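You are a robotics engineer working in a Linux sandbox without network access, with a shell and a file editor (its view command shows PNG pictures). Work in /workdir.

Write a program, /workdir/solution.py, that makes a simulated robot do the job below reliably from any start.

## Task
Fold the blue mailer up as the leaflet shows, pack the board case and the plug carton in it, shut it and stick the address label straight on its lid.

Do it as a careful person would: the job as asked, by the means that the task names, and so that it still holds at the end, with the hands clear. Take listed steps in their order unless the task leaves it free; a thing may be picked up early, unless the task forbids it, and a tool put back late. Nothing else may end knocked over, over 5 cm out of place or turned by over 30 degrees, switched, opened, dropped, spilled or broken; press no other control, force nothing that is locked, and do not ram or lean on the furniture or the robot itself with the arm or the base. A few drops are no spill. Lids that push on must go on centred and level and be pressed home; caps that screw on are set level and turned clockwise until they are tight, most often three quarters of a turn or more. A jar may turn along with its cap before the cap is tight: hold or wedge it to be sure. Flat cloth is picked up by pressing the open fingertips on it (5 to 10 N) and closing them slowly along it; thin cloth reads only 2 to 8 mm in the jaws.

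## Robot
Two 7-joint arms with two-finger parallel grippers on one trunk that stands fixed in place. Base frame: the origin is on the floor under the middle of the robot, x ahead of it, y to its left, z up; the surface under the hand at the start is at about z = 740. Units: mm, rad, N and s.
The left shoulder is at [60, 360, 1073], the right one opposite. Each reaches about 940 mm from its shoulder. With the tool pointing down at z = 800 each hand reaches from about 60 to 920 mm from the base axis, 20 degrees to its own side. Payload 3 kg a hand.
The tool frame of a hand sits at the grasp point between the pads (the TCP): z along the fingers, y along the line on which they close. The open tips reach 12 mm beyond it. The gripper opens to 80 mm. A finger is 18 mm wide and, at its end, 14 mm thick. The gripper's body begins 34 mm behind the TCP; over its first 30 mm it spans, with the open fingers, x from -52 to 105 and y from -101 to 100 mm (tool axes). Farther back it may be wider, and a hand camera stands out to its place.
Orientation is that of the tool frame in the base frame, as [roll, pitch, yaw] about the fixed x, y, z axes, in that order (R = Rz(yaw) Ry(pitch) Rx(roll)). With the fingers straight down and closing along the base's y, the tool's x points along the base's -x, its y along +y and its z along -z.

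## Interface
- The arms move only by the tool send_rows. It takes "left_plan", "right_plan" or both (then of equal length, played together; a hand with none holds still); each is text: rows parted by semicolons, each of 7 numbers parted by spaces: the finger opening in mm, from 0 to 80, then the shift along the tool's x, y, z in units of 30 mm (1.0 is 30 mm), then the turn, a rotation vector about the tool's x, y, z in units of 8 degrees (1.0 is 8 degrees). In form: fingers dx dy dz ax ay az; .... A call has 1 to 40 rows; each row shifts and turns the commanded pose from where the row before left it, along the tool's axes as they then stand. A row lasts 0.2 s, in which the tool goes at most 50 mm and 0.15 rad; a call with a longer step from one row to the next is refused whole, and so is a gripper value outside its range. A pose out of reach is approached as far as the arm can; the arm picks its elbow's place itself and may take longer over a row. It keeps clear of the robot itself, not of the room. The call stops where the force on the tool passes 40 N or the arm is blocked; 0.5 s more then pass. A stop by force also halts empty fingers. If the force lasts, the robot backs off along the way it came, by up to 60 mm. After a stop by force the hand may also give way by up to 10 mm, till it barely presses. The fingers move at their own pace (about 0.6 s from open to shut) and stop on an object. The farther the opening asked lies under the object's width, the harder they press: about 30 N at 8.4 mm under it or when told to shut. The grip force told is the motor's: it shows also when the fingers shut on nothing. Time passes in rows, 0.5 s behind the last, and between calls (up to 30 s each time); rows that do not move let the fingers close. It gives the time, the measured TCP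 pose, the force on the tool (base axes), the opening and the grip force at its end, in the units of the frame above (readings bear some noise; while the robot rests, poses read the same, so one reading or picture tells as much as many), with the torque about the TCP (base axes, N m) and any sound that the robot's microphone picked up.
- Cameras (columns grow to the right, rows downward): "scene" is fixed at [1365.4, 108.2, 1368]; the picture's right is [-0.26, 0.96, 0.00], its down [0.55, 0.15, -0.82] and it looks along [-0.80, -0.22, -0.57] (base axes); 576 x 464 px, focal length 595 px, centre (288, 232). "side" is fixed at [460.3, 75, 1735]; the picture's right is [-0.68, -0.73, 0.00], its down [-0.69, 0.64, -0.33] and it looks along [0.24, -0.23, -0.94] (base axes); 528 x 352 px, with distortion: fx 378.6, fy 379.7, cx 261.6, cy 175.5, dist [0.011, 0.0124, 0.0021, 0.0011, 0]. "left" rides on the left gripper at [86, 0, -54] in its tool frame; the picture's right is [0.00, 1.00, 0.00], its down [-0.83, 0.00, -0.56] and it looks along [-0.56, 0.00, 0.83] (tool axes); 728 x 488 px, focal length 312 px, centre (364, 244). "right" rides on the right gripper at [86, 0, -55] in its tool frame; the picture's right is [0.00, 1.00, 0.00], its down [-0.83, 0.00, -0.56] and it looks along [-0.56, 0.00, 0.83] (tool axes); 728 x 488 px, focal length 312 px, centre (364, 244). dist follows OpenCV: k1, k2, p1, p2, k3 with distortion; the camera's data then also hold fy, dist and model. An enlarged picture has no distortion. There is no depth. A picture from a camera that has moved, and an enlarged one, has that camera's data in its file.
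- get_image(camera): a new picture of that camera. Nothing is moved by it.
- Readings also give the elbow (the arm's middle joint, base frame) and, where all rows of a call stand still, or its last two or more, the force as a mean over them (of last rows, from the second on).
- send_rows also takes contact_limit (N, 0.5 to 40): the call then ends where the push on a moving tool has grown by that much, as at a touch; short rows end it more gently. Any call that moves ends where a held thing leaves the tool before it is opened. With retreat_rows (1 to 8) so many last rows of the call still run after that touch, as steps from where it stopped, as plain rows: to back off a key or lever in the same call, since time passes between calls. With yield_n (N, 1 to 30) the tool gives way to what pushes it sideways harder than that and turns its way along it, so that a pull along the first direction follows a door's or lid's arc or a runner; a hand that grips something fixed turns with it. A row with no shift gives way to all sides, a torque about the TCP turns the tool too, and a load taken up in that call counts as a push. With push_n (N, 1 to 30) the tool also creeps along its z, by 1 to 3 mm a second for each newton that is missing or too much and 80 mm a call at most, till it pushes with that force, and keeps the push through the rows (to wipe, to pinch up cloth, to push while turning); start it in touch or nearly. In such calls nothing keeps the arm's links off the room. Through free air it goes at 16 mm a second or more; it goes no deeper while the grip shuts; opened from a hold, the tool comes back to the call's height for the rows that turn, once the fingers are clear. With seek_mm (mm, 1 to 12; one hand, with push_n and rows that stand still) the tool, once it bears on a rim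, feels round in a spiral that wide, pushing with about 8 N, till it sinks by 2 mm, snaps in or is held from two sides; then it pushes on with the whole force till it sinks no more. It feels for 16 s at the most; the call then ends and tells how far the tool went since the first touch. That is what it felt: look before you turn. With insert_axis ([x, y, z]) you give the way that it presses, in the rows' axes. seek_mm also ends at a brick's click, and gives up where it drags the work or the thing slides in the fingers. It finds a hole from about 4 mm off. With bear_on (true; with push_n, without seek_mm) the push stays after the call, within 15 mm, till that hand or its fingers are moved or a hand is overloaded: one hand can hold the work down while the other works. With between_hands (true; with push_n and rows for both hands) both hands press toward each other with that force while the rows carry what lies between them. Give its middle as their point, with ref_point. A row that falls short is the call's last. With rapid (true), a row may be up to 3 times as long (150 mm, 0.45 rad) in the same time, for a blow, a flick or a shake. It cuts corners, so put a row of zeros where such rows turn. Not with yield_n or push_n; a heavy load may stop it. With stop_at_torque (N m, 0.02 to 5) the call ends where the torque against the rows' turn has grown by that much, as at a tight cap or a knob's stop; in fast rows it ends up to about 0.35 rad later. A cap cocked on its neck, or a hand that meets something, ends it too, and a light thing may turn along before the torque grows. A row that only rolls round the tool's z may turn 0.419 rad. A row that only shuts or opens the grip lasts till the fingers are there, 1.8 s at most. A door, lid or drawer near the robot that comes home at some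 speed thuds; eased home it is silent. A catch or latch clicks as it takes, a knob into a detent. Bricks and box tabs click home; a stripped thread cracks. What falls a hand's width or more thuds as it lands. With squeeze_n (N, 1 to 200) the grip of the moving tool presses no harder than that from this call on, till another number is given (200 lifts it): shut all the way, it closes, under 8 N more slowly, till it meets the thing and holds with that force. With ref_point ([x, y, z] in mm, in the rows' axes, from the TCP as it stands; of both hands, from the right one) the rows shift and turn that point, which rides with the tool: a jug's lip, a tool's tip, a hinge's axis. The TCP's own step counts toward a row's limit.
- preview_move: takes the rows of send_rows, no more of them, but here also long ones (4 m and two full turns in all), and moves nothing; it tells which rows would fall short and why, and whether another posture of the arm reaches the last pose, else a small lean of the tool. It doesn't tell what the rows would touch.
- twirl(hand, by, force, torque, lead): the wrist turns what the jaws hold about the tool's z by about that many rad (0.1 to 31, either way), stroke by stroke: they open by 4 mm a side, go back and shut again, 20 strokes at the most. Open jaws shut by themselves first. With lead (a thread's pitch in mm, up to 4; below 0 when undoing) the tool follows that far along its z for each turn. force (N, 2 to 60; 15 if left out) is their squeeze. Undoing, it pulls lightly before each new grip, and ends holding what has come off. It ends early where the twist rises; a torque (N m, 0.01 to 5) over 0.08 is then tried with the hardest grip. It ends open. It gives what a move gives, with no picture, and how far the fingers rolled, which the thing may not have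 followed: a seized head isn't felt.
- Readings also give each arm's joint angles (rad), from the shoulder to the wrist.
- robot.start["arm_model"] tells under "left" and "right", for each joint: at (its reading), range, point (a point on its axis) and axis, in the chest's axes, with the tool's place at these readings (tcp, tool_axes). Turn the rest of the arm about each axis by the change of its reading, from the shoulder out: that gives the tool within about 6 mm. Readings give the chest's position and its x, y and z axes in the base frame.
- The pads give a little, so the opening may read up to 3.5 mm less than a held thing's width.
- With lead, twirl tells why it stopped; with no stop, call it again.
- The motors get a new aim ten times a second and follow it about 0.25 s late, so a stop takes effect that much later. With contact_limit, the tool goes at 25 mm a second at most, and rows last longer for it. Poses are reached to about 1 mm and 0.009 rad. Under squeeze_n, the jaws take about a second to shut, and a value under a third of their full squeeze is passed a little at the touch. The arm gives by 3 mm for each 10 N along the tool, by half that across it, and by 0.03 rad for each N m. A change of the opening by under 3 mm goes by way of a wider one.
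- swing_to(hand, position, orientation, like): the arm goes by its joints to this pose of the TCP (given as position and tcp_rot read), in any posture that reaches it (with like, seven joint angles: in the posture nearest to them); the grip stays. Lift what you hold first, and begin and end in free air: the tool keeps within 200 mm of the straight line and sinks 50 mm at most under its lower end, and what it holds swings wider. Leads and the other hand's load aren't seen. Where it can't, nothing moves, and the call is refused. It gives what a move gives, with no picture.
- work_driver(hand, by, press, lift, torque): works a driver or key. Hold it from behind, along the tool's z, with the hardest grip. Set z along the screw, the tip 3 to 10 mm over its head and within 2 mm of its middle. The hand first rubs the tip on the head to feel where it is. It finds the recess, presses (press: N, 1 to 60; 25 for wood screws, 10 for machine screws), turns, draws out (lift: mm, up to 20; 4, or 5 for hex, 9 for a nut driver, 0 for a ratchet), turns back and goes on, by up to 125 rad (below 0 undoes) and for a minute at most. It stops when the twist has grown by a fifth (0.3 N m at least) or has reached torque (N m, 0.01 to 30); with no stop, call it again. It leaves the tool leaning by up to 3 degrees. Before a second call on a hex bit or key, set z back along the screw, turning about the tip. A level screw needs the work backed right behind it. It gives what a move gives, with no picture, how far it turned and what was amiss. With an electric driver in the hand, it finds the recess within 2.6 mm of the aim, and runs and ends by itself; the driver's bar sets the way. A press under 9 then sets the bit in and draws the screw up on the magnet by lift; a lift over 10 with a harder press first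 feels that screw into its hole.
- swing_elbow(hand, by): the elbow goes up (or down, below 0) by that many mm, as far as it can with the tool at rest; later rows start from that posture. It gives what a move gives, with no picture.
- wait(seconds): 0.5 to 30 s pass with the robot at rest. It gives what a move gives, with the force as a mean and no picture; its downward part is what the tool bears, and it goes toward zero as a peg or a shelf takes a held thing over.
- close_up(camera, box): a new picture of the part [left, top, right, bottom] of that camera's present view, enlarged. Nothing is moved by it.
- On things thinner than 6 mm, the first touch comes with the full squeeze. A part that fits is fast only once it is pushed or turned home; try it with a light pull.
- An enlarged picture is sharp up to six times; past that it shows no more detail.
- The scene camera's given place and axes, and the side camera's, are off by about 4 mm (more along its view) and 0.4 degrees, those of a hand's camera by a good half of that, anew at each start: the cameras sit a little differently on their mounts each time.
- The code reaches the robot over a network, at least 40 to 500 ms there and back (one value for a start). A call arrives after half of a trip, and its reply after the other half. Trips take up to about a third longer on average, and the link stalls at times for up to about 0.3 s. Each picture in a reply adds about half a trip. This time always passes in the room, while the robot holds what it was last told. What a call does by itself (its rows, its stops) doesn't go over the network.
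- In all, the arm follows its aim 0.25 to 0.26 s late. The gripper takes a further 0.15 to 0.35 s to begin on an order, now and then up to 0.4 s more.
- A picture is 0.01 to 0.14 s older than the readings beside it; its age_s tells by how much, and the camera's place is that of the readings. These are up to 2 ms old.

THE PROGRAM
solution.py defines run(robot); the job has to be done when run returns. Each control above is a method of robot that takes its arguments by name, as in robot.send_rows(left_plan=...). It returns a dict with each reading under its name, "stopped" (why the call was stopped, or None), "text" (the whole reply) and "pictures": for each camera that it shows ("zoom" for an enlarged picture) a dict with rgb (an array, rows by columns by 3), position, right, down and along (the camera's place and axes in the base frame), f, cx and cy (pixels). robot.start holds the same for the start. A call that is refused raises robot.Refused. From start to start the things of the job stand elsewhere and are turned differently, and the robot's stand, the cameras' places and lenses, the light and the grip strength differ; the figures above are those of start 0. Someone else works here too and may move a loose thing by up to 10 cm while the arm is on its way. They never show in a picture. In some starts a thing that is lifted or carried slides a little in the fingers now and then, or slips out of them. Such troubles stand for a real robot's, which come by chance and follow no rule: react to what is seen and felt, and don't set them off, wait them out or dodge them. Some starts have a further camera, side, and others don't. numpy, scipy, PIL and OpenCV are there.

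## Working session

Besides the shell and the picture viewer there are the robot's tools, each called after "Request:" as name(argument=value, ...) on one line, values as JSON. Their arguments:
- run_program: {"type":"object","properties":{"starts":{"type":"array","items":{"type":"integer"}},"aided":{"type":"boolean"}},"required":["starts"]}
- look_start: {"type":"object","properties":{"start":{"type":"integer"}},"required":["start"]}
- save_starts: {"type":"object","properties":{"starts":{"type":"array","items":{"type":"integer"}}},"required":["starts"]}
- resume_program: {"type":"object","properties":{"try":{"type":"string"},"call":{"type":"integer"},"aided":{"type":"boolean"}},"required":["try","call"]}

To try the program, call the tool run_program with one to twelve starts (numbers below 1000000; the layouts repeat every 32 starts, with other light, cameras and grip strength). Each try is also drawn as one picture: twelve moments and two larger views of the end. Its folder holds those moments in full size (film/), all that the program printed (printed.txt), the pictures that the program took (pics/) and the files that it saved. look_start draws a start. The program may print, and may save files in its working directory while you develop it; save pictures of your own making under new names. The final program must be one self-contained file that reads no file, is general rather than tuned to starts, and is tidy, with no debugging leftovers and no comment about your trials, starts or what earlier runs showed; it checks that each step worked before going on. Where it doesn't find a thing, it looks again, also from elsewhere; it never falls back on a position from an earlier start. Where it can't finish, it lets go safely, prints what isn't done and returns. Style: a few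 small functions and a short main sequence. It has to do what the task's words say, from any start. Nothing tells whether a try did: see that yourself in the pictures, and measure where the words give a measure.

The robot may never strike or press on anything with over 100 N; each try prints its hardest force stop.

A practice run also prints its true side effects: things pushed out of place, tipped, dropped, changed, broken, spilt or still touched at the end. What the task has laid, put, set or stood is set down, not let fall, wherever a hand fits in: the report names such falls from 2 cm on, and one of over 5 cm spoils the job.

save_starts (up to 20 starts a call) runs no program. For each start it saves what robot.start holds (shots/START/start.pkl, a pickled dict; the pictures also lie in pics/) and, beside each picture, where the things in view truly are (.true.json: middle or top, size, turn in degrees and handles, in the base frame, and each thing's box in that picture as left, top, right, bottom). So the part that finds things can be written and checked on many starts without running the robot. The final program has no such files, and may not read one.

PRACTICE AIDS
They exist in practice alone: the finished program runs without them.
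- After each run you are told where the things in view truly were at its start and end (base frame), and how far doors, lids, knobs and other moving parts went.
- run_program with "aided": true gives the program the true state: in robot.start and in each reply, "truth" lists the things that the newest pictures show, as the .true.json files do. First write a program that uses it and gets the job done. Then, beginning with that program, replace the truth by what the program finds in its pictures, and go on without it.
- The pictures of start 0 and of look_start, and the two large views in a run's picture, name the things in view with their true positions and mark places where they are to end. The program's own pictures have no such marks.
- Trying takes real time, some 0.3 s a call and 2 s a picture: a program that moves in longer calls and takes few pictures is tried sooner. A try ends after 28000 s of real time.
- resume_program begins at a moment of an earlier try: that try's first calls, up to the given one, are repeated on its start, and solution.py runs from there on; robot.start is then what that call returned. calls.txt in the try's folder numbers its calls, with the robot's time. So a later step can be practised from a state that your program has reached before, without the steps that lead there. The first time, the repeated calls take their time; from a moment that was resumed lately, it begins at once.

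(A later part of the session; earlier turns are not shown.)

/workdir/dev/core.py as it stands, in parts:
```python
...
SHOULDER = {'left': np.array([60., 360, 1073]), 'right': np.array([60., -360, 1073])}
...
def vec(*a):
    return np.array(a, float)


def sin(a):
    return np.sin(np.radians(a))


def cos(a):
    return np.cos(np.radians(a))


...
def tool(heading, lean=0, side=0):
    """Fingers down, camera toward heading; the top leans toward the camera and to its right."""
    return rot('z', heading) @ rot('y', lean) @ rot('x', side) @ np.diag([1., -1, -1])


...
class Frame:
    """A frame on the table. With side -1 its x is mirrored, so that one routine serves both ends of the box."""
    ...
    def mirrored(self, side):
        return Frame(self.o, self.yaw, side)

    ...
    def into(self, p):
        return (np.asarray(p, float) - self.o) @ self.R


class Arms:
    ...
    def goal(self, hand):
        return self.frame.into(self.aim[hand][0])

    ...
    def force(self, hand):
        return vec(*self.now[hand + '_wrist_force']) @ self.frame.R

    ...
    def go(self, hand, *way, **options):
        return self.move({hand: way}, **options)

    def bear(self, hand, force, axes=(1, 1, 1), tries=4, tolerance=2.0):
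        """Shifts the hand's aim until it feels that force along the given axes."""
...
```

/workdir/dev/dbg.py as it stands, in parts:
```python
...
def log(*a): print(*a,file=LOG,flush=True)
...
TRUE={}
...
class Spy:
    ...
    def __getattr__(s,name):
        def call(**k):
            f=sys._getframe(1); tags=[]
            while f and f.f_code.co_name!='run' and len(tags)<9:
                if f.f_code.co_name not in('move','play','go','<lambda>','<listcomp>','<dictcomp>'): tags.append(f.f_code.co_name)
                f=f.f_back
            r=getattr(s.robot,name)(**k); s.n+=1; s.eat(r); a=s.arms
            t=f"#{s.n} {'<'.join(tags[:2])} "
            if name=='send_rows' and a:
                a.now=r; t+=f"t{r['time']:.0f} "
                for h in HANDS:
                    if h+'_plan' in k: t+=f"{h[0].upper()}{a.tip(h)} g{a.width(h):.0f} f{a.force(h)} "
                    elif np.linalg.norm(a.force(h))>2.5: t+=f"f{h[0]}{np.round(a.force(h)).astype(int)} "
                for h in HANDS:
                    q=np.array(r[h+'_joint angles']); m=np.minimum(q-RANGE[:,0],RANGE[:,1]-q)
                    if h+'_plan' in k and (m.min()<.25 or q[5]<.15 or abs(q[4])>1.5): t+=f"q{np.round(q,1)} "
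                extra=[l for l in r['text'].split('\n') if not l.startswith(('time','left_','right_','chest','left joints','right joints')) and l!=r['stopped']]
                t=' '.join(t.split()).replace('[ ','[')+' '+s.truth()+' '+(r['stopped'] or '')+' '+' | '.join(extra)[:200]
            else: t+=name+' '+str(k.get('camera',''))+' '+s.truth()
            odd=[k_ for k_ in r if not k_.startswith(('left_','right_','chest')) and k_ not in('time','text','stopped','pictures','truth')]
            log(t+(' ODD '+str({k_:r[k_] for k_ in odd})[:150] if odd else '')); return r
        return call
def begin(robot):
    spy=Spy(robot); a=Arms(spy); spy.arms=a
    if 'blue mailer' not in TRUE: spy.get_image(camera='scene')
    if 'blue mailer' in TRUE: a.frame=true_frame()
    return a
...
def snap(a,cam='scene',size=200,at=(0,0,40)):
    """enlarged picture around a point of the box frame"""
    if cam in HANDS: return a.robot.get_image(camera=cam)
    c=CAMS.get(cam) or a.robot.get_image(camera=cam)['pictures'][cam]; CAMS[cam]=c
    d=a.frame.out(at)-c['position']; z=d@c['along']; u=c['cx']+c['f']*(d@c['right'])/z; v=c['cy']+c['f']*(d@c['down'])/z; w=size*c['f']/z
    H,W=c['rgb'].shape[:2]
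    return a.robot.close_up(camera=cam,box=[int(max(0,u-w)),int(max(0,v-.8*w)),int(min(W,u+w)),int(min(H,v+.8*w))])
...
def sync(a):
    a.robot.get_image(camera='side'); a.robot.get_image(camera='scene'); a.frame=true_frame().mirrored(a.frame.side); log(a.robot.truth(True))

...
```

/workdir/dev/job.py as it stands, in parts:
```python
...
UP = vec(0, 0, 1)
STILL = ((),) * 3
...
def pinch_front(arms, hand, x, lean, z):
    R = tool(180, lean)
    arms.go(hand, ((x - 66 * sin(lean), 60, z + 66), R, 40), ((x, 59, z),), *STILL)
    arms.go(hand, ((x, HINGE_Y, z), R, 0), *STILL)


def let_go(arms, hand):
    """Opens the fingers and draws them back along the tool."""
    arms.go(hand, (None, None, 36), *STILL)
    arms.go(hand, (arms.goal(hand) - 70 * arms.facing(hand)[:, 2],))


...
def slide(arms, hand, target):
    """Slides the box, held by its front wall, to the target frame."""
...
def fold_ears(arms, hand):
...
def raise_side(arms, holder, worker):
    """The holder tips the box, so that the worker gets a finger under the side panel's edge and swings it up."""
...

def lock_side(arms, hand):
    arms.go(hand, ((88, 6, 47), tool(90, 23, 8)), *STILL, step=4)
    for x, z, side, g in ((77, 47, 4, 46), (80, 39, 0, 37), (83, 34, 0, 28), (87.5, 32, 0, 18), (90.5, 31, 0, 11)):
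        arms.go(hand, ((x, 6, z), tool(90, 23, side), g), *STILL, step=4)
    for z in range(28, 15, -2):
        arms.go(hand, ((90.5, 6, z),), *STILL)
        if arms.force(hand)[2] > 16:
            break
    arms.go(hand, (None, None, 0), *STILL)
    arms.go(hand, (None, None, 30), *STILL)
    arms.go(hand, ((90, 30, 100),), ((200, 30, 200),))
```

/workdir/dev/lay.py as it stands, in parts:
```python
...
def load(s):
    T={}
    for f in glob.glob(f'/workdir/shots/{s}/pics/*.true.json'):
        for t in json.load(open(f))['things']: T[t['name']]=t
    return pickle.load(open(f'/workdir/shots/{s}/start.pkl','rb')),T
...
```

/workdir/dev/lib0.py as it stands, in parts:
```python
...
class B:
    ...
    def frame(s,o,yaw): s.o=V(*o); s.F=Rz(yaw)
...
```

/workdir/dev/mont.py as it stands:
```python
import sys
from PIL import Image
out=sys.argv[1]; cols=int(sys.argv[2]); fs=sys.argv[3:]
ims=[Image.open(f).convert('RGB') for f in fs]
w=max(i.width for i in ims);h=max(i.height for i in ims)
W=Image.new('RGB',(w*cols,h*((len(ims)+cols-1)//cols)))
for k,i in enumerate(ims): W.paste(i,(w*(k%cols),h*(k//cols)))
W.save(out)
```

```bash
cd /workdir && python3 - <<'E'
s=open('dev/job.py').read()
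i=s.index('def lock_side')
s=s[:i]+'''def straddle(arms, hand):
    arms.go(hand, ((88, 6, 47), tool(90, 23, 8)), *STILL, step=4)
    for x, z, side, g in ((77, 47, 4, 46), (80, 39, 0, 37), (83, 34, 0, 28)):
        arms.go(hand, ((x, 6, z), tool(90, 23, side), g), *STILL, step=4)


def lock_side(arms, hand):
    """Pinches the double wall together, rocking it so that the tabs pass over the floor, and presses them home."""
    for x, side, g in ((84, -6, 24), (86, -6, 17), (87, 0, 14), (88, 6, 11), (89, 12, 6), (90, 0, 6)):
        arms.go(hand, ((x, 6, 33), tool(90, 23, side), g), *STILL, step=4, turn=3)
    arms.go(hand, (None, None, 40), *STILL, ((90, 34, 100),), (None, None, 0), *STILL, ((86, 6, 72),), *STILL)
    for z in range(66, 50, -2):
        arms.go(hand, ((86, 6, z),), *STILL)
        if arms.force(hand)[2] > 15:
            break
    arms.go(hand, ((86, 20, 110),))
'''
open('dev/job.py','w').write(s)
s=open('dev/dbg.py').read()
s=s.replace('''            odd=[k_ for k_ in r if not k_.startswith(('left_','right_','chest')) and k_ not in('time','text','stopped','pictures','truth')]
            log(t+(' ODD '+str({k_:r[k_] for k_ in odd})[:150] if odd else '')); return r''','''            log(t); return r''')
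open('dev/dbg.py','w').write(s)
E
cat > dev/e3.py <<'E'
def run(robot):
    a=arms=begin(robot); a.frame=Frame((655,12.5,740),-90)
    a.aim['left']=(a.aim['left'][0]-vec(0,0,1.5),a.aim['left'][1],0)
    lock_side(a,'right')
    a.go('right',((170,50,150),tool(60,20),40))
    let_go(a,'left')
    a.go('left',((-170,70,150),tool(150,20)))
    a.frame=a.frame.mirrored(-1)
    sync(a); snap(a,size=250)
    pinch_front(a,'right',-52,34,40); a.bear('right',8*UP)
    sync(a)
    fold_ears(a,'left')
    sync(a); snap(a,size=250)
    raise_side(a,'right','left')
    straddle(a,'left')
    lock_side(a,'left')
    a.go('left',((170,50,150),tool(60,20),40))
    let_go(a,'right')
    sync(a)
    snap(a,size=200)
E
./mk e3
```

```text
(no output)
```

Request:
resume_program(try="039_start0", call=104, aided=true)

```text
start 0: the program ran to its end; ended at 437 s after 78 calls; force stops 0; side effects: none; picture: runs/042_start0/film.png
truly, at the start (base frame, mm): blue mailer middle [619.0, -42.0, 741.0], turned -171.0 degrees; board case middle [910.0, -261.0, 748.0], turned 99.0 degrees; blue mailer inside top [619.0, -46.0, 743.0], turned -171.0 degrees; plug carton middle [837.0, -142.0, 748.0], turned -177.0 degrees; address label middle [420.0, -212.0, 815.0], turned -172.0 degrees; label feeder middle [425.0, -253.0, 777.0], turned -172.0 degrees; blue mailer right lid wing middle [542.0, -227.0, 741.0], turned to 0.0 degrees (shut 90.0, open 0.0); blue mailer right back ear middle [518.0, -143.0, 741.0], turned to 0.0 degrees (shut 90.0, open 0.0); blue mailer lid middle [644.0, -211.0, 741.0], turned to -0.0 degrees (shut 90.0, open 0.0); blue mailer tuck flap middle [656.0, -291.0, 741.0], turned to -0.0 degrees (shut 90.0, open 0.0); leaflet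 middle [695.0, -433.0, 873.0], turned 180.0 degrees; blue mailer right wall top middle [465.0, -66.0, 741.0], turned to 0.0 degrees (shut 90.0, open 0.0); blue mailer right inner wall middle [433.0, -71.0, 741.0], turned to 0.0 degrees (shut 90.0, open 0.0); blue mailer back wall middle [632.0, -128.0, 741.0], turned to -0.0 degrees (shut 90.0, open 0.0); blue mailer right outer wall middle [497.0, -61.0, 741.0], turned to -0.0 degrees (shut 90.0, open 0.0); blue mailer front wall middle [606.0, 42.0, 741.0], turned to 0.0 degrees (shut 90.0, open 0.0)
truly, at the end (base frame, mm): blue mailer middle [655.0, 13.0, 741.0], turned 90.0 degrees; board case middle [910.0, -261.0, 748.0], turned 99.0 degrees; blue mailer inside top [651.0, 13.0, 743.0], turned 90.0 degrees; plug carton middle [837.0, -142.0, 748.0], turned -177.0 degrees; address label middle [420.0, -212.0, 815.0], turned -172.0 degrees; blue mailer left wall top middle [655.0, -77.0, 801.0], turned to 87.6 degrees (shut 90.0, open 0.0); blue mailer left front ear middle [686.0, -77.0, 769.0], turned to 89.5 degrees (shut 90.0, open 0.0); blue mailer left outer wall middle [655.0, -81.0, 771.0], turned to 89.5 degrees (shut 90.0, open 0.0); blue mailer left inner wall middle [655.0, -73.0, 772.0], turned to 91.7 degrees (shut 90.0, open 0.0); blue mailer left lid wing middle [601.0, -91.0, 856.0], turned to 0.0 degrees (shut 90.0, open 0.0); blue mailer left back ear middle [624.0, -77.0, 769.0], turned to 89.5 degrees (shut 90.0, open 0.0); blue mailer front wall middle [711.0, 13.0, 771.0], turned to 90.4 degrees (shut 90.0, open 0.0); blue mailer right lid wing middle [601.0, 117.0, 856.0], turned to -1.1 degrees (shut 90.0, open 0.0); blue mailer right wall top middle [655.0, 103.0, 800.0], turned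 to 91.5 degrees (shut 90.0, open 0.0); blue mailer lid middle [601.0, 13.0, 855.0], turned to 0.4 degrees (shut 90.0, open 0.0); blue mailer right front ear middle [686.0, 103.0, 769.0], turned to 89.8 degrees (shut 90.0, open 0.0)
truly, parts that move: blue mailer right lid wing turns from 90 (shut) to 0 (open) degrees: 0 at the start, -1.3 to 0 on the way, -1.1 at the end; blue mailer right back ear turns from 90 (shut) to 0 (open) degrees: 0 at the start, -39.3 to 152.9 on the way, 90 at the end; blue mailer lid turns from 90 (shut) to 0 (open) degrees: -0 at the start, -0 to 0.4 on the way, 0.4 at the end; blue mailer tuck flap turns from 90 (shut) to 0 (open) degrees: -0 at the start, -0 to -0 on the way, -0 at the end; blue mailer right wall top turns from 90 (shut) to 0 (open) degrees: 0 at the start, -0.1 to 98.3 on the way, 91.5 at the end; blue mailer right inner wall turns from 90 (shut) to 0 (open) degrees: 0 at the start, 0 to 111.3 on the way, 87.8 at the end; blue mailer back wall turns from 90 (shut) to 0 (open) degrees: -0 at the start, -0 to 91.3 on the way, 91.2 at the end; blue mailer right outer wall turns from 90 (shut) to 0 (open) degrees: -0 at the start, -0 to 90.4 on the way, 89.5 at the end
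```

```bash
cd /workdir && ./lg 190; ls runs/042_start0/pics | tail -5
```

```text
#1 lock_side t278 fl[0 -1 5] R[84.7 6. 33.5] g24 f[-0.6 1.8 1.2] B=86 F=90 Il=67 Ol=89 Tl=93 L[420,-212,815]/8/0 M[655,13,741]/-90/0 C[910,-261,748]/-81/0 ebl=89 efl=90 efr=-10 C[837,-142,74
#2 lock_side t279 fl[1 0 4] R[85.6 6.2 33.5] g20 f[-1.9 0.4 2.5] Il=77 Tl=87  
#3 lock_side t281 fl[1 0 5] R[87.2 5.8 33.8] g16 f[-3.9 -0.3 3. ] Il=90 Tl=79  
#4 lock_side t283 fl[1 -2 6] R[88. 5. 33.6] g13 f[-4.3 2.5 1.6] Il=98 Tl=74  
#5 lock_side t285 fl[3 -1 6] R[88.8 4.7 33.9] g12 f[-4.5 -0.1 1.9] Il=111 Tl=69 M[654,12,742]/-90/0  
#6 lock_side t287 fl[2 -1 6] R[91.2 5.2 33.5] g9 f[-2.4 -0.8 -0.1] Il=101 Tl=80 M[654,12,741]/-90/0  
#7 lock_side t293 fl[2 -2 6] R[86.4 5.8 71.4] g0 f[0.2 -0. -0.1] Il=99 M[655,12,742]/-90/0  
#8 lock_side t294 fl[3 -1 5] R[87.1 4.7 66.3] g0 f[-2. 0.9 2.2] Il=97 Tl=82 M[655,12,741]/-90/0  heard: click, click
#9 lock_side t296 fl[2 -1 4] R[87.1 4.6 66.1] g0 f[-2.7 1.8 6. ]   
#10 lock_side t297 fl[2 -1 5] R[87. 4.6 66. ] g0 f[-0.6 -1.2 10.4]   
#11 lock_side t299 fl[3 0 4] R[86.9 4.7 65.5] g0 f[0.3 -2.6 12.6] Il=93 Tl=86  
#12 lock_side t300 fl[3 0 4] R[86.1 4.5 65.3] g0 f[-1. -4.4 16. ] Tl=88  
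#13 lock_side t301 fl[2 -1 5] R[87.9 18.4 108.8] g0 f[0.2 -0.3 -1. ] M[655,12,742]/-90/0  
#14 t304 fl[1 -2 5] R[168.9 48.6 150.5] g40 f[-0.3 0.4 -1.2] ebr=-39  
#15 let_go t306 L[-58.8 56.3 36.6] g36 f[-1.1 0.9 0.8] M[655,12,741]/-90/0  
#16 let_go t307 L[-94.4 55.4 96.4] g36 f[-0.4 -0.5 0. ]   
#17 t309 L[-169.7 70.8 147.5] g36 f[-0.6 0.2 0.8]   
#18 sync get_image side 
#19 sync get_image scene 
B=86 F=90 Il=92 Ol=90 Or=1 Tl=88 ebl=90 ebr=-39 efl=90 efr=-10 wr=-1
#20 snap get_image scene 
#21 snap close_up scene 
#22 pinch_front t315 R[-53.1 56.6 41.3] g40 f[1.1 -0.2 0.4]   
#23 pinch_front t316 R[-52.5 54.6 40.6] g3 f[-0.2 0.8 0.8] M[653,12,742]/-90/0  
#24 bear t317 R[-52.6 54.7 40.6] g3 f[1.1 -1.4 4.7]   
#25 bear t319 R[-52.6 55. 40.6] g3 f[0.7 -1.5 5.4]   
#26 bear t320 R[-52.6 54.9 40.6] g3 f[0.7 0.4 7.3]   
#27 sync get_image side 
#28 sync get_image scene 
B=86 F=90 Il=92 Ol=90 Or=1 Tl=88 ebl=90 ebr=-39 efl=90 efr=-10 wr=-1
#29 fold_ears t325 L[117.5 -116.2 38.8] g0 f[-0.4 -0.1 0.5] fr[-1 -2 8]   
#30 fold_ears t328 L[118.1 -103.2 38.8] g80 f[1.4 -0.4 1.8] fr[-1 1 7] M[654,11,741]/-90/0 ebr=30  
#31 fold_ears t332 L[156.3 -35.8 32.4] g80 f[0.3 -0.3 0.1] fr[-2 1 8] M[654,11,742]/-90/0 ebr=4  
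#32 fold_ears t334 L[125.8 -35.1 28.4] g80 f[0.3 0.3 0.5] fr[-2 1 8]   
#33 fold_ears t336 L[125.1 -17.5 31.1] g80 f[0.8 0.6 0. ] fr[-2 0 8]   
#34 fold_ears t338 L[118. -10.2 33.7] g68 f[0.4 -0.3 -0.5] fr[-2 0 8] ebr=20  
#35 fold_ears t341 L[103.4 -3. 33.6] g59 f[1.3 0.9 0.4] fr[-2 1 6] ebr=45  
#36 fold_ears t342 L[85. 1.2 29.3] g52 f[0.5 -0.5 1.1] fr[-2 0 8] M[654,11,741]/-90/0 ebr=76  
#37 fold_ears t345 L[61.3 -3.8 27.9] g48 f[1.1 0.4 -0.1] fr[-2 -1 7] B=91 M[654,11,742]/-90/0 ebr=109  
#38 fold_ears t347 L[45.3 -11.4 28. ] g48 f[0.6 0.5 0.3] fr[-2 1 9] ebr=130  
#39 fold_ears t349 L[31.4 -25.6 28.2] g48 f[1.2 -0.2 -0.9] fr[-1 0 8] ebr=153  
#40 fold_ears wait  
#41 fold_ears t359 L[166.3 84.4 87.6] g80 f[0.6 0.3 -0.5] fr[1 1 6]   
#42 fold_ears t361 L[157.3 86.2 26.4] g80 f[0.9 0.2 0.1] fr[-2 -1 8]   
#43 fold_ears t369 L[121.3 24.1 27.3] g80 f[0.8 -1.4 -0.2] fr[0 1 7] ebr=89 efr=161  
#44 fold_ears wait  
#45 fold_ears t376 L[176.5 28.6 86.6] g80 f[1.2 0.2 -0.9] fr[0 0 7] efr=94  
#46 sync get_image side 
#47 sync get_image scene 
B=91 F=90 Il=92 Ol=90 Tl=88 ebl=90 ebr=89 efl=90 efr=94 wr=-1
#48 snap close_up scene 
#49 raise_side t379 R[-61. 54.7 47.6] g3 f[-0.2 0.5 -0.4] M[652,8,758]/-90/9  
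#50 raise_side t381 L[233.6 6. 19.4] g0 f[-0.4 0.4 -0.4] M[652,9,758]/-90/9  
#51 raise_side t384 L[218.1 5.2 19.3] g0 f[2.7 -0.1 0.2] fr[-3 1 -1] M[653,7,758]/-90/8  
#52 raise_side t386 L[209.8 4.3 20.7] g0 f[0.7 0.5 0. ] R[-54.4 57.5 40.3] g3 f[-6.6 -2.2 8.7] Ir=11 Or=14 Tr=12 M[654,9,742]/-89/0  
#53 raise_side t389 L[171.8 6.1 61.9] g0 f[2.6 -0.9 2. ] fr[-6 -1 8] Ir=14 Or=31 Tr=25 M[654,9,741]/-89/0  
#54 raise_side t393 L[109.6 4.3 79.8] g0 f[0.4 0.3 0.7] fr[-5 -3 9] Ir=4 Or=81 Tr=18  
#55 raise_side t395 L[100.6 2.1 72.9] g70 f[-0.7 0.6 2.6] fr[-5 -1 9] Ir=12 Or=89 Tr=53 M[654,10,741]/-89/0  
#56 raise_side t398 L[86.9 1.2 55.2] g70 f[-0. 0.8 1.6] fr[-4 -1 8] Ir=9 Tr=88  
#57 straddle t400 L[88.7 5.5 45.1] g70 f[-0.6 -2. 2.1] fr[-4 -2 8] Ir=18 Tr=98 M[655,10,741]/-89/0  
#58 straddle t402 L[77.1 5.4 44.8] g46 f[-1. 0.3 2.1] fr[-1 1 8] Ir=21 M[655,12,741]/-90/0  
#59 straddle t404 L[81.2 4.7 38.3] g37 f[-1.4 0.6 2.3] fr[0 -1 7] Ir=39 efr=91  
#60 straddle t405 L[85.1 4.3 33.3] g28 f[-1.2 -1.4 1.1] fr[-1 0 9] Ir=54  
#61 lock_side t408 L[86. 4.4 31.5] g24 f[1.7 -1. 0.1] fr[-2 -1 8] Ir=65 Tr=94  
#62 lock_side t410 L[87.3 5. 32.4] g20 f[-1.1 0.8 2.1] fr[0 0 7] Ir=79 Tr=85  
#63 lock_side t412 L[88.9 4.7 32.8] g15 f[-0.7 -0.1 4.8] fr[-3 0 8] Ir=91 Tr=78  
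#64 lock_side t413 L[89.4 4.7 32.9] g14 f[0.2 -2. 3.4] fr[-2 0 8] Ir=98 Tr=74  
#65 lock_side t415 L[89.6 4.9 33.1] g12 f[-3.9 -1.5 3. ] fr[-1 0 8] Ir=111 Tr=69  
#66 lock_side t418 L[91.5 4.5 32. ] g10 f[-0.3 -2.4 2.3] fr[1 1 8] Ir=100 Tr=80 M[655,13,741]/-90/0  heard: click, click
#67 lock_side t422 L[87.2 2.7 70.6] g0 f[-0. 0.1 -0.4] fr[0 1 8] M[655,13,742]/-90/0  
#68 lock_side t424 L[87.4 3.6 66.7] g0 f[0.5 -1.2 3.4] fr[0 0 8] Ir=98 M[655,13,741]/-90/0  
#69 lock_side t426 L[87. 3.6 66.5] g0 f[0.3 -2.6 6.6] fr[0 1 8]   
#70 lock_side t427 L[86.4 3.4 65.7] g0 f[1.1 -7.2 13.3] fr[-1 1 8] Ir=94 Tr=86  
#71 lock_side t429 L[86.3 3.5 65.1] g0 f[3.3 -10.7 18.1] fr[0 2 6] Ir=88 Tr=93  
#72 lock_side t430 L[87.1 18.2 106.4] g0 f[-0.1 -0.4 -0.2] fr[0 0 8] M[655,13,742]/-90/0  
#73 t432 L[172. 48.3 147.4] g40 f[0. -0.2 0. ] fr[-1 0 8]   
#74 let_go t434 R[-51.5 57.2 40.2] g36 f[-0.1 0.5 0. ] M[655,13,741]/-90/0  
#75 let_go t435 R[-91.7 55.4 95.1] g36 f[-0. 0.5 -0.4]   
#76 sync get_image side 
#77 sync get_image scene 
B=91 F=90 Il=92 Ir=88 Ol=90 Or=90 Tl=88 Tr=92 ebl=90 ebr=90 efl=90 efr=90 wr=-1
#78 snap close_up scene 
215_side.png
216_scene.json
216_scene.png
217_zoom.json
217_zoom.png
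```

View /workdir/runs/042_start0/film.png

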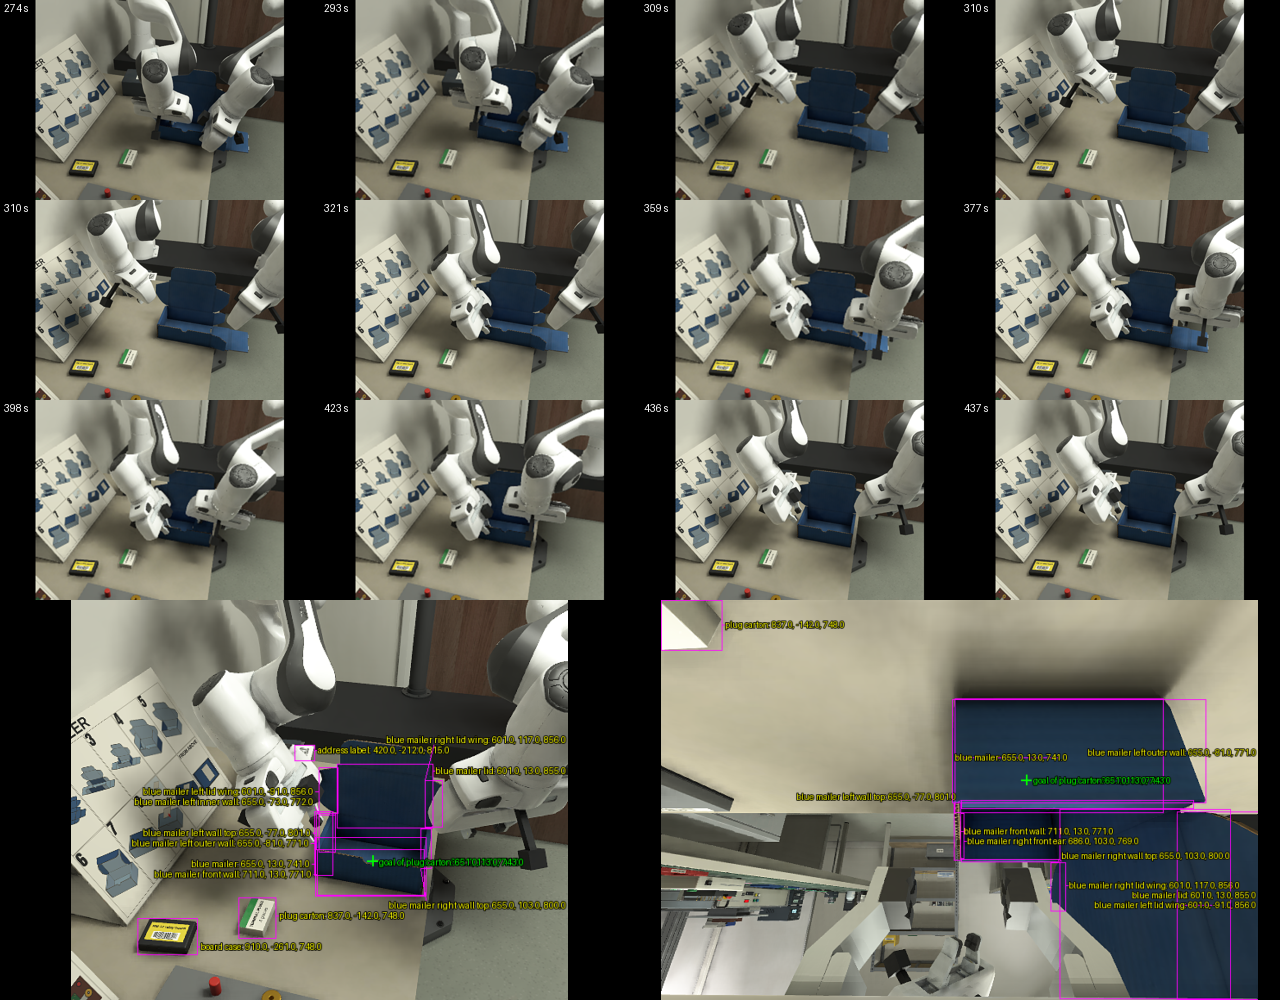

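```bash
cd /workdir && tail -3 runs/042_start0/calls.txt | cut -c1-150; ls runs/042_start0/pics | grep zoom.png; ls start0/pics; cat dev/model.py; python3 dev/mont.py dev/a.png 2 $(ls runs/042_start0/pics/*zoom.png | tail -3) start0/pics/000_side.png
```

```text
180 435.6 s get_image
181 435.9 s get_image
182 436.3 s close_up
156_zoom.png
185_zoom.png
217_zoom.png
000_left.json
000_left.png
000_right.json
000_right.png
000_scene.json
000_scene.png
000_side.json
000_side.png
import sys; sys.path.insert(0,'/workdir/dev')
from clear import *
def fill(poly,d=3):
    poly=np.array(poly,float); lo,hi=poly.min(0),poly.max(0)
    G=np.stack(np.meshgrid(np.arange(lo[0],hi[0],d),np.arange(lo[1],hi[1],d)),-1).reshape(-1,2)
    G=G[[cv2.pointPolygonTest(poly.astype('f4'),tuple(map(float,g)),False)>=0 for g in G]]
    E=np.vstack([np.linspace(a,b,int(np.linalg.norm(a-b)/d)+2) for a,b in zip(poly,np.roll(poly,1,0))])
    P=np.vstack([G,E]); return np.c_[P,np.full(len(P),1.5)]
def rect(x0,x1,y0,y1): return [(x0,y0),(x1,y0),(x1,y1),(x0,y1)]
PAN={'floor':(None,None,None,rect(-93,93,-56,56)),'F':('floor',(0,56.3),(1,0),rect(-89.5,89.5,56.3,114.5)),'B':('floor',(0,-56.3),(-1,0),rect(-89.5,89.5,-116,-56.3)),
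 'L':('B',(0,-116),(-1,0),rect(-82,82,-225,-116)),'T':('L',(0,-225),(-1,0),rect(-76.5,76.5,-275,-225))}
for s,n in((1,'l'),(-1,'r')):
    PAN['ef'+n]=('F',(s*90,0),(0,-s),[(s*90,59),(s*141,59),(s*141,97),(s*116,110),(s*90,112)])
    PAN['eb'+n]=('B',(s*90,0),(0,-s),[(s*90,-59),(s*141,-59),(s*141,-97),(s*116,-110),(s*90,-112)])
    PAN['w'+n]=('L',(s*82,0),(0,-s),[(s*82,-117),(s*105,-124),(s*123,-141),(s*131,-163),(s*131,-198),(s*82,-216)])
    PAN['O'+n]=('floor',(s*93.3,0),(0,-s),rect(s*93.3,s*152.4,-57,57))
    PAN['T'+n]=('O'+n,(s*152.4,0),(0,-s),rect(s*152.4,s*158.5,-54,54))
    PAN['I'+n]=('T'+n,(s*158.5,0),(0,-s),[(s*158.5,-53),(s*216,-50),(s*216,50),(s*158.5,53)])
PTS={k:fill(v[3]) for k,v in PAN.items()}
def box(**A):
    out={}
    for k in PAN:
        P=PTS[k]; j=k
        while PAN[j][0]:
            par,o,ax,_=PAN[j]; o=vec(*o,1.5)
            P=o+Rotation.from_rotvec(vec(*ax,0)*A.get(j,0),degrees=True).apply(P-o); j=par
        out[k]=P
    return out
def parts(g):
    return {'fing+':(-9,9,g/2,g/2+14,-24,0),'fing-':(-9,9,-g/2-14,-g/2,-24,0),'knuck+':(-10,10,g/2+2,g/2+25,-46,-30),'knuck-':(-10,10,-g/2-25,-g/2-2,-46,-30),'palm':(-18,18,-101,101,-112,-46),'block':(-52,-30,-13,13,-94,-54),'cam':(72,106,-13,13,-96,-57),'l7':(-44,44,-44,44,-187,-120),'wrist':(-58,58,-58,58,-330,-187)}
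def gaps(p,R,g,things,skip=(),n=3):
    """smallest gaps between the hand's parts and named point clouds"""
    o=[]
    for k,P in things.items():
        Q=(P-vec(*p))@R
        for name,b in parts(g).items():
            if (name[:4],k) in skip or name[:4] in skip: continue
            if name in('l7','wrist'):
                q=np.c_[np.hypot(Q[:,0],Q[:,1])-b[1],np.abs(Q[:,2]-(b[4]+b[5])/2)-(b[5]-b[4])/2]
            else:
                b=np.reshape(b,(3,2)); q=np.abs(Q-b.mean(1))-(b[:,1]-b[:,0])/2
            o.append(((np.linalg.norm(np.maximum(q,0),axis=1)+np.minimum(q.max(1),0)).min(),name,k))
    o.append(((vec(*p)+hand_points(g)[:-60]@R.T)[np.abs(hand_points(g)[:-60,2])>45][:,2].min(),'body','table'))
    return [(round(a),b,c) for a,b,c in sorted(o)[:n]]
def wrist(h,p,R):
    """capsules (a,b,r) of the wrist links, base frame"""
    z=R[:,2]; c=p-222*z; W=c
    for _ in range(4):
        d=W-SHOULDER[h]; L=np.linalg.norm(d); d/=L; L=min(L,719); x=(326**2-393**2+L*L)/(2*L); n=vec(0,0,1)-d*d[2]; n/=np.linalg.norm(n)
        E=SHOULDER[h]+x*d+np.sqrt(max(0,326**2-x*x))*n
        u=E-W; u=u-z*(u@z); u/=np.linalg.norm(u); W=c+88*u
    a=np.cross(z,u); f=(E-W)/np.linalg.norm(E-W)
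    return [(W-5*a,W+80*a,54),(c+20*z,c-40*z,48),(W+90*a,W+70*a+180*f,40),(W+180*f,E,58),(c+60*z,c+35*z,44)]
def capdist(C,P):
    o=[]
    for a,b,r in C:
        t=np.clip((P-a)@(b-a)/((b-a)@(b-a)),0,1); o.append(np.linalg.norm(P-a-t[:,None]*(b-a),axis=1).min()-r)
    return min(o)
def capcap(C,D): return min(capdist(C,np.linspace(a,b,12))-r for a,b,r in D)
```

View /workdir/dev/a.png

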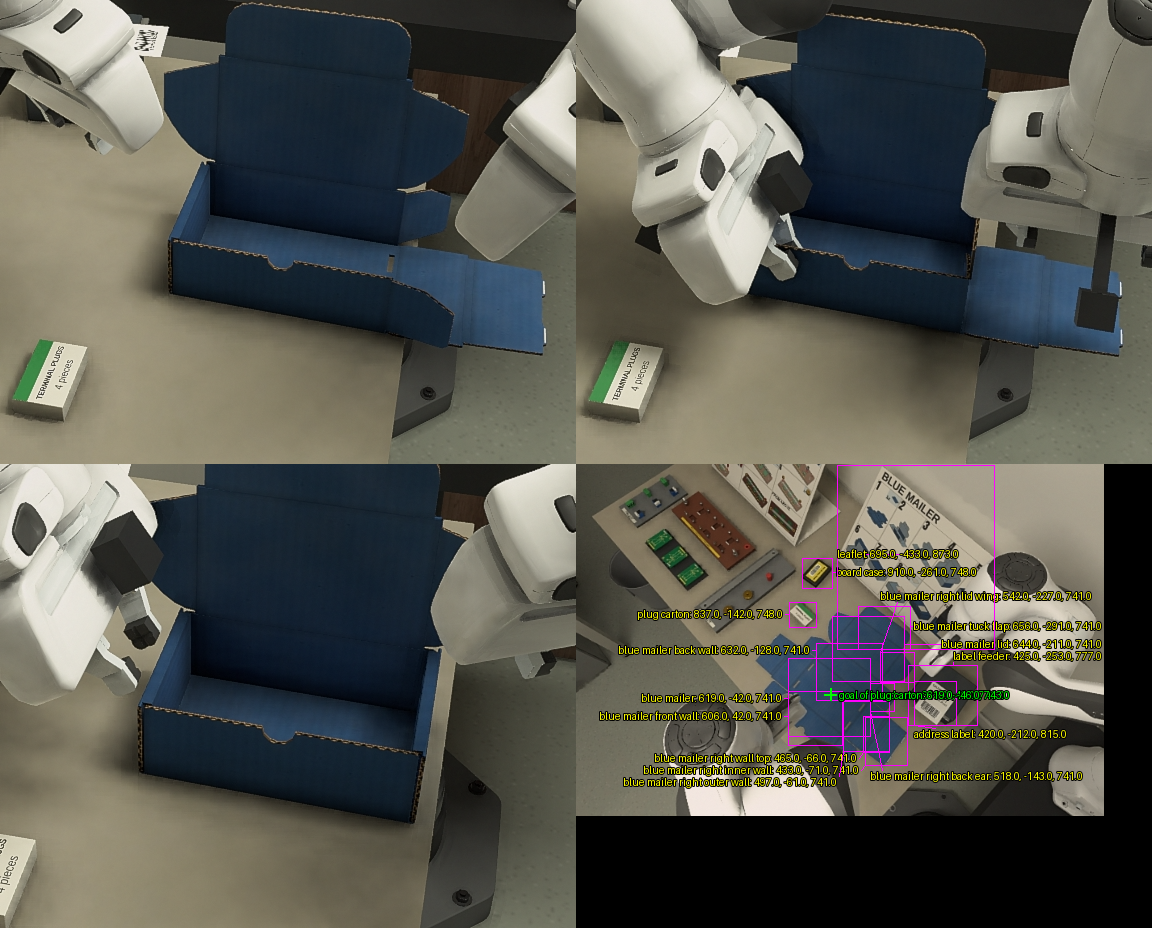

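```bash
cd /workdir && cat dev/lay.py dev/clear.py; python3 - <<'E'
import sys; sys.path.insert(0,'dev')
from lay import *
import numpy as np
for s in range(32):
    T=load(s)
    T=T if isinstance(T,dict) else T[0]
    o=f'{s:2d} '
    for n in('blue mailer','board case','plug carton','address label','leaflet'):
        t=T.get(n)
        if t is None: o+=' --- '; continue
        c=t['centre']; o+=f"| {c[0]:4.0f} {c[1]:4.0f} {(t['yaw']+90)%180-90:3.0f} "
        if n in('board case','plug carton'): o+=f"r{np.hypot(c[0]-60,c[1]+360):.0f} l{np.hypot(c[0]-60,c[1]-360):.0f} "
    print(o)
print(T['board case'],T['plug carton'],T['address label'])
E
```

```text
import pickle, json, glob, numpy as np, cv2
def load(s):
    T={}
    for f in glob.glob(f'/workdir/shots/{s}/pics/*.true.json'):
        for t in json.load(open(f))['things']: T[t['name']]=t
    return pickle.load(open(f'/workdir/shots/{s}/start.pkl','rb')),T
def proj(c,P):
    d=P-c['position']; z=d@c['along']; x=d@c['right']/z; y=d@c['down']/z
    if 'dist' in c:
        k1,k2,p1,p2,k3=c['dist']; r=x*x+y*y; k=1+k1*r+k2*r*r+k3*r**3
        x,y=x*k+2*p1*x*y+p2*(r+2*x*x),y*k+p1*(r+2*y*y)+2*p2*x*y
    return np.stack([np.where(z>1,c['cx']+c['f']*x,-1e4),c['cy']+c.get('fy',c['f'])*y],-1)
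if __name__=='__main__':
  tiles=[]
  for s in range(32):
    d,T=load(s); m=T['blue mailer']; a=np.radians(m['yaw']+180)
    ex=np.array([np.cos(a),np.sin(a),0]);ey=np.array([-np.sin(a),np.cos(a),0]);o=np.array(m['centre'])
    f=lambda n:np.round([(np.array(T[n]['centre'])-o)@e for e in(ex,ey)]).astype(int).tolist() if n in T else None
    gap=None
    if 'leaflet' in T:
        L=T['leaflet'];b=np.radians(L['yaw']+180);n=np.array([-np.sin(b),np.cos(b),0])
        gap=int((o-275*ey-np.array(L['centre']))@n-96)
    print(s,'gap',gap,'lab',f('address label'),'B',f('board case'),'P',f('plug carton'),end=' | ' if s%2==0 else '\n')
    X,Y=np.meshgrid(np.arange(100,1050,3.),np.arange(750,-560,-3.))
    u=proj(d['pictures']['side'],np.stack([X,Y,740+0*X],-1)).astype('f4')
    im=cv2.remap(d['pictures']['side']['rgb'][...,::-1].copy(),u[...,0],u[...,1],cv2.INTER_LINEAR)
    cv2.putText(im,str(s),(5,20),0,.7,(0,0,255),2)
    if s in(0,1,4,7,9,12,14,18,27,30): tiles.append(im)
  cv2.imwrite('/workdir/dev/a.png',np.vstack([np.hstack(tiles[:5]),np.hstack(tiles[5:])]))
import sys; sys.path.insert(0,'/workdir/dev')
from lay import *
from core import *
BOXES=[(-9,9,-14,14,-46,0),(-18,18,-101,101,-112,-46),(-52,-30,-13,13,-94,-54),(72,106,-13,13,-96,-57),(-44,44,-44,44,-187,-120)]
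def hand_points(g=0):
    P=[]
    B=BOXES[1:]+[(-9,9,g/2,g/2+14,-46,0),(-9,9,-g/2-14,-g/2,-46,0)]
    for b in B:
        G=np.stack(np.meshgrid(*[np.linspace(b[i],b[i+1],max(2,int((b[i+1]-b[i])/6)+1)) for i in(0,2,4)]),-1).reshape(-1,3)
        P.append(G)
    return np.vstack(P)
def boxdist(P,c,size,yaw):
    q=np.abs((P-c)@rot('z',yaw))-np.array(size)/2
    return (np.linalg.norm(np.maximum(q,0),axis=1)+np.minimum(q.max(1),0)).min()
def obstacles(T,P):
    o={}
    lab=T['address label']
    fd=T.get('label feeder') or dict(centre=vec(*lab['centre'][:2],777)+rot('z',lab['yaw'])@vec(0,41,0),size=[120,118,75],yaw=lab['yaw'])
    for k,t in(('fd',fd),('lab',lab),('B',T['board case']),('P',T['plug carton'])): o[k]=boxdist(P,vec(*t['centre']),t['size'],t['yaw'])
    if 'leaflet' in T:
        L=T['leaflet']; q=(P-vec(*L['centre'][:2],740))@rot('z',L['yaw']+180); w,h=L['size'][1],L['size'][2]
        n=vec(0,h,w)/np.hypot(w,h); d=(q-vec(0,w/2,0))@n; d=np.where(np.abs(q[:,0])<215,d,np.maximum(d,np.abs(q[:,0])-210)); o['lf']=d.min()
    return o
def reach(h,p,R):
    d=p-222*R[:,2]-SHOULDER[h]; ax=d@R[:,2]; rho=np.sqrt(d@d-ax*ax); return np.hypot(rho-88,ax)
if __name__=='__main__':
  H=hand_points()
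  for s in range(32):
    d,T=load(s); m=T['blue mailer']; F=Frame((*m['centre'][:2],740),m['yaw']+180); t=f'{s:2d} '
    for name,p,R in(('far',(108,-226,0),tool(20)),('near',(-108,-226,0),tool(-20)),('out',(150,-185,0),tool(-90)),('tuck',(0,-294,0),tool(0))):
        o=obstacles(T,F.out(vec(*p)+H@R.T)); k=min(o,key=o.get)
        t+=f"{name} {k}{o[k]:4.0f} r{reach('right',F.out(p),F.R@R):.0f} | "
    print(t,'floor R',int(reach('right',F.out((0,-22,3)),F.R@tool(-90,22))),'L',int(reach('left',F.out((45,134,0)),F.R@tool(180))))
 0  ---  ---  ---  ---  --- 
 1  ---  ---  ---  ---  --- 
 2  ---  ---  ---  ---  --- 
 3  ---  ---  ---  ---  --- 
 4  ---  ---  ---  ---  --- 
 5  ---  ---  ---  ---  --- 
 6  ---  ---  ---  ---  --- 
 7  ---  ---  ---  ---  --- 
 8  ---  ---  ---  ---  --- 
 9  ---  ---  ---  ---  --- 
10  ---  ---  ---  ---  --- 
11  ---  ---  ---  ---  --- 
12  ---  ---  ---  ---  --- 
13  ---  ---  ---  ---  --- 
14  ---  ---  ---  ---  --- 
15  ---  ---  ---  ---  --- 
16  ---  ---  ---  ---  --- 
17  ---  ---  ---  ---  --- 
18  ---  ---  ---  ---  --- 
19  ---  ---  ---  ---  --- 
20  ---  ---  ---  ---  --- 
21  ---  ---  ---  ---  --- 
22  ---  ---  ---  ---  --- 
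23  ---  ---  ---  ---  --- 
24  ---  ---  ---  ---  --- 
25  ---  ---  ---  ---  --- 
26  ---  ---  ---  ---  --- 
27  ---  ---  ---  ---  --- 
28  ---  ---  ---  ---  --- 
29  ---  ---  ---  ---  --- 
30  ---  ---  ---  ---  --- 
31  ---  ---  ---  ---  --- Traceback (most recent call last):
  File "<stdin>", line 14, in <module>
KeyError: 'board case'
```

```bash
cd /workdir && python3 - <<'E'
import sys; sys.path.insert(0,'dev')
from lay import *
import numpy as np
for s in range(32):
    d,T=load(s)
    o=f'{s:2d} '
    for n in('blue mailer','board case','plug carton','address label'):
        t=T.get(n)
        if t is None: o+=' --- '; continue
        c=t['centre']; o+=f"|{c[0]:4.0f} {c[1]:4.0f} {(t['yaw']+90)%180-90:3.0f} "
        if n in('board case','plug carton'): o+=f"r{np.hypot(c[0]-60,c[1]+360):.0f} l{np.hypot(c[0]-60,c[1]-360):.0f} "
    print(o,'side' in d['pictures'])
for n in('board case','plug carton','address label'): print({k:v for k,v in T[n].items() if k!='box'})
E
```

```text
 0 | 619  -42   9 | 910 -261 -81 r856 l1053 | 837 -142   3 r807 l925 | 420 -212   8  True
 1 | 559    6  -7 | 825 -239  89 r775 l972 | 716 -242  84 r667 l890 | 366 -193  -7  True
 2 | 586  -33  19 | 844 -247  49 r792 l992 | 849   68 -27 r898 l841 | 352 -188  10  True
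 3 | 593   -6 -15 | 833 -216 -13 r786 l964 | 847   15 -76 r872 l859 | 378 -203  -5  True
 4 | 629  -22 -20 | 793 -232 -52 r744 l942 | 810   75  42 r867 l802 | 353 -140  -1  True
 5 | 609  -22  19 | 838 -265  49 r784 l998 | 837  -89  69 r823 l897 | 366 -217  -1  True
 6 | 631  -26 -22 | 790 -224 -67 r743 l935 | 843   35 -79 r877 l848 | 349 -183   3  True
 7 | 585  -74  -4 | 813 -234  53 r763 l959 | 843   14  23 r868 l856 | 365 -246   4  True
 8 | 619    4   2 | 810 -221  55 r763 l949 | 832 -107 -48 r812 l902 | 362 -171  14  True
 9 | 618 -139  -7 | 827 -258  47 r774 l985 | 856  -47 -70 r855 l894 | 351 -299  -2  True
10 | 639  -13  -6 | 830 -219 -70 r783 l963 | 906 -125  21 r878 l975 | 398 -223   2  True
11 | 575  -16  12 | 774 -243   4 r724 l935 | 791  -90 -20 r779 l858 | 365 -208  14  True
12 | 587   36  -3 | 830 -250 -65 r778 l982 | 799 -114  27 r779 l878 | 360 -204   1  True
13 | 622   23 -14 | 819 -235   3 r769 l964 | 829   75 -66 r884 l820 | 359 -194   8  True
14 | 583  178  39 | 877  153 -76 r965 l843 | 848  287 -32 r1020 l791 | 550 -103  35  True
15 | 616    3  25 | 841 -167  79 r804 l942 | 862  -57 -86 r857 l904 | 381 -174 -18  True
16 | 568 -140   4 | 834 -288  62 r777 l1009 | 832  -41 -34 r835 l870 | 358 -240  -3  True
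17 | 594  -97  -7 | 840 -248  13 r788 l989 | 802    9 -39 r829 l821 | 349 -205   4  True
18 | 504  377  50 | 768  508  48 r1120 l723 | 643  632 -46 r1151 l643 | 428  140  43  True
19 | 605   19 -11 | 850 -150  -8 r817 l940 | 836   79   8 r892 l825 | 371 -195  10  True
20 | 628  -55 -16 | 831 -194   1 r789 l949 | 820   49 -24 r863 l821 | 389 -162 -22  True
21 | 644   22   1 | 871 -254  25 r818 l1017 | 886  -96  28 r867 l944 | 410 -192   3  True
22 | 602   15  19 | 851 -154 -67 r817 l943 | 844  -37 -61 r848 l879 | 360 -209   6  True
23 | 572   20  12 | 789 -197  38 r747 l917 | 836  -56   5 r833 l880 | 358 -206   9  True
24 | 588  -95  16 | 852 -256 -63 r799 l1003 | 838 -125  54 r813 l917 | 408 -242  16  True
25 | 596 -106  15 | 814 -328 -78 r755 l1021 | 861  -68 -69 r853 l908 | 357 -246   4  True
26 | 540  -54  10 | 828 -178   7 r789 l938 | 820   62  23 r869 l816 | 356 -197   5  True
27 | 508  351  62 | 835  338  79 r1043 l775 | 660  599  88 r1131 l646 | 490   87  68  True
28 | 598  -28  -8 | 779 -198 -59 r737 l910 | 812   53 -73 r858 l812 | 369 -134   4  True
29 | 591    3 -12 | 805 -154 -56 r773 l905 | 789   67  64 r845 l786 | 358 -173  -6  True
30 | 576  -63  71 | 801 -239  57 r751 l953 | 841  -60 -28 r837 l887 | 401 -195 -17  True
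31 | 639  -99  17 | 847 -323 -49 r788 l1042 | 909 -191  42 r866 l1012 | 413 -243   2  True
{'name': 'board case', 'centre': [847.0, -323.0, 748.0], 'size': [76.0, 54.0, 17.0], 'yaw': -49.0, 'tilt': 0, 'foot_top_z': [740.0, 757.0]}
{'name': 'plug carton', 'centre': [909.0, -191.0, 748.0], 'size': [64.0, 40.0, 16.0], 'yaw': 42.0, 'tilt': 0, 'foot_top_z': [740.0, 756.0]}
{'name': 'address label', 'centre': [413.0, -243.0, 815.0], 'size': [66.0, 84.0, 0.0], 'yaw': -178.0, 'tilt': 0, 'foot_top_z': [814.0, 816.0]}
```

```bash
cd /workdir
cat >> dev/job.py <<'E'


def turn_round(arms, hand, target):
    arms.go(hand, ((89, 40, 110), tool(90, 23), 36), ((89, 10, 40),), *STILL)
    arms.go(hand, (None, None, 0), *STILL)
    slide(arms, hand, target)
    let_go(arms, hand)
E
cat > dev/e3.py <<'E'
BASE=Frame((0,0,740),0)
def item(a,n):
    a.robot.get_image(camera='side'); a.robot.get_image(camera='scene'); t=TRUE[n]; return vec(*t['centre'][:2],0),t['yaw']
def drag(a,hand,n,to,force):
    a.frame=BASE; p,yaw=item(a,n); d=p-BASE.into(SHOULDER[hand]); h=np.degrees(np.arctan2(d[1],d[0]))
    R=tool(h,-35,-12); p=p-6*vec(cos(h),sin(h),0)
    a.go(hand,(p+110*UP-50*vec(cos(h),sin(h),0),R,0),(p+32*UP,),*STILL)
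    a.go(hand,(p+21*UP,),*STILL,step=4)
    a.bear(hand,force*UP,axes=UP)
    q=a.goal(hand)
    for k in (.15,.5,1):
        a.go(hand,((*(q[:2]+k*(vec(*to)-q[:2])),q[2]),),*STILL,step=10)
    a.go(hand,(a.goal(hand)+90*UP,))
    log(item(a,n))
def run(robot):
    a=arms=begin(robot); a.frame=Frame((655,13,740),-90)
    a.go('left',((-260,0,200),tool(180)))
    a.go('right',((110,56,120),))
    turn_round(a,'right',Frame((575,0,740),-270))
    a.go('right',((60,70,200),),((-260,40,200),tool(-90)))
    sync(a)
    drag(a,'right','board case',(740,-220),5)
    snap(a,size=300,at=(700,-100,0))
E
./mk e3
```

```text
(no output)
```

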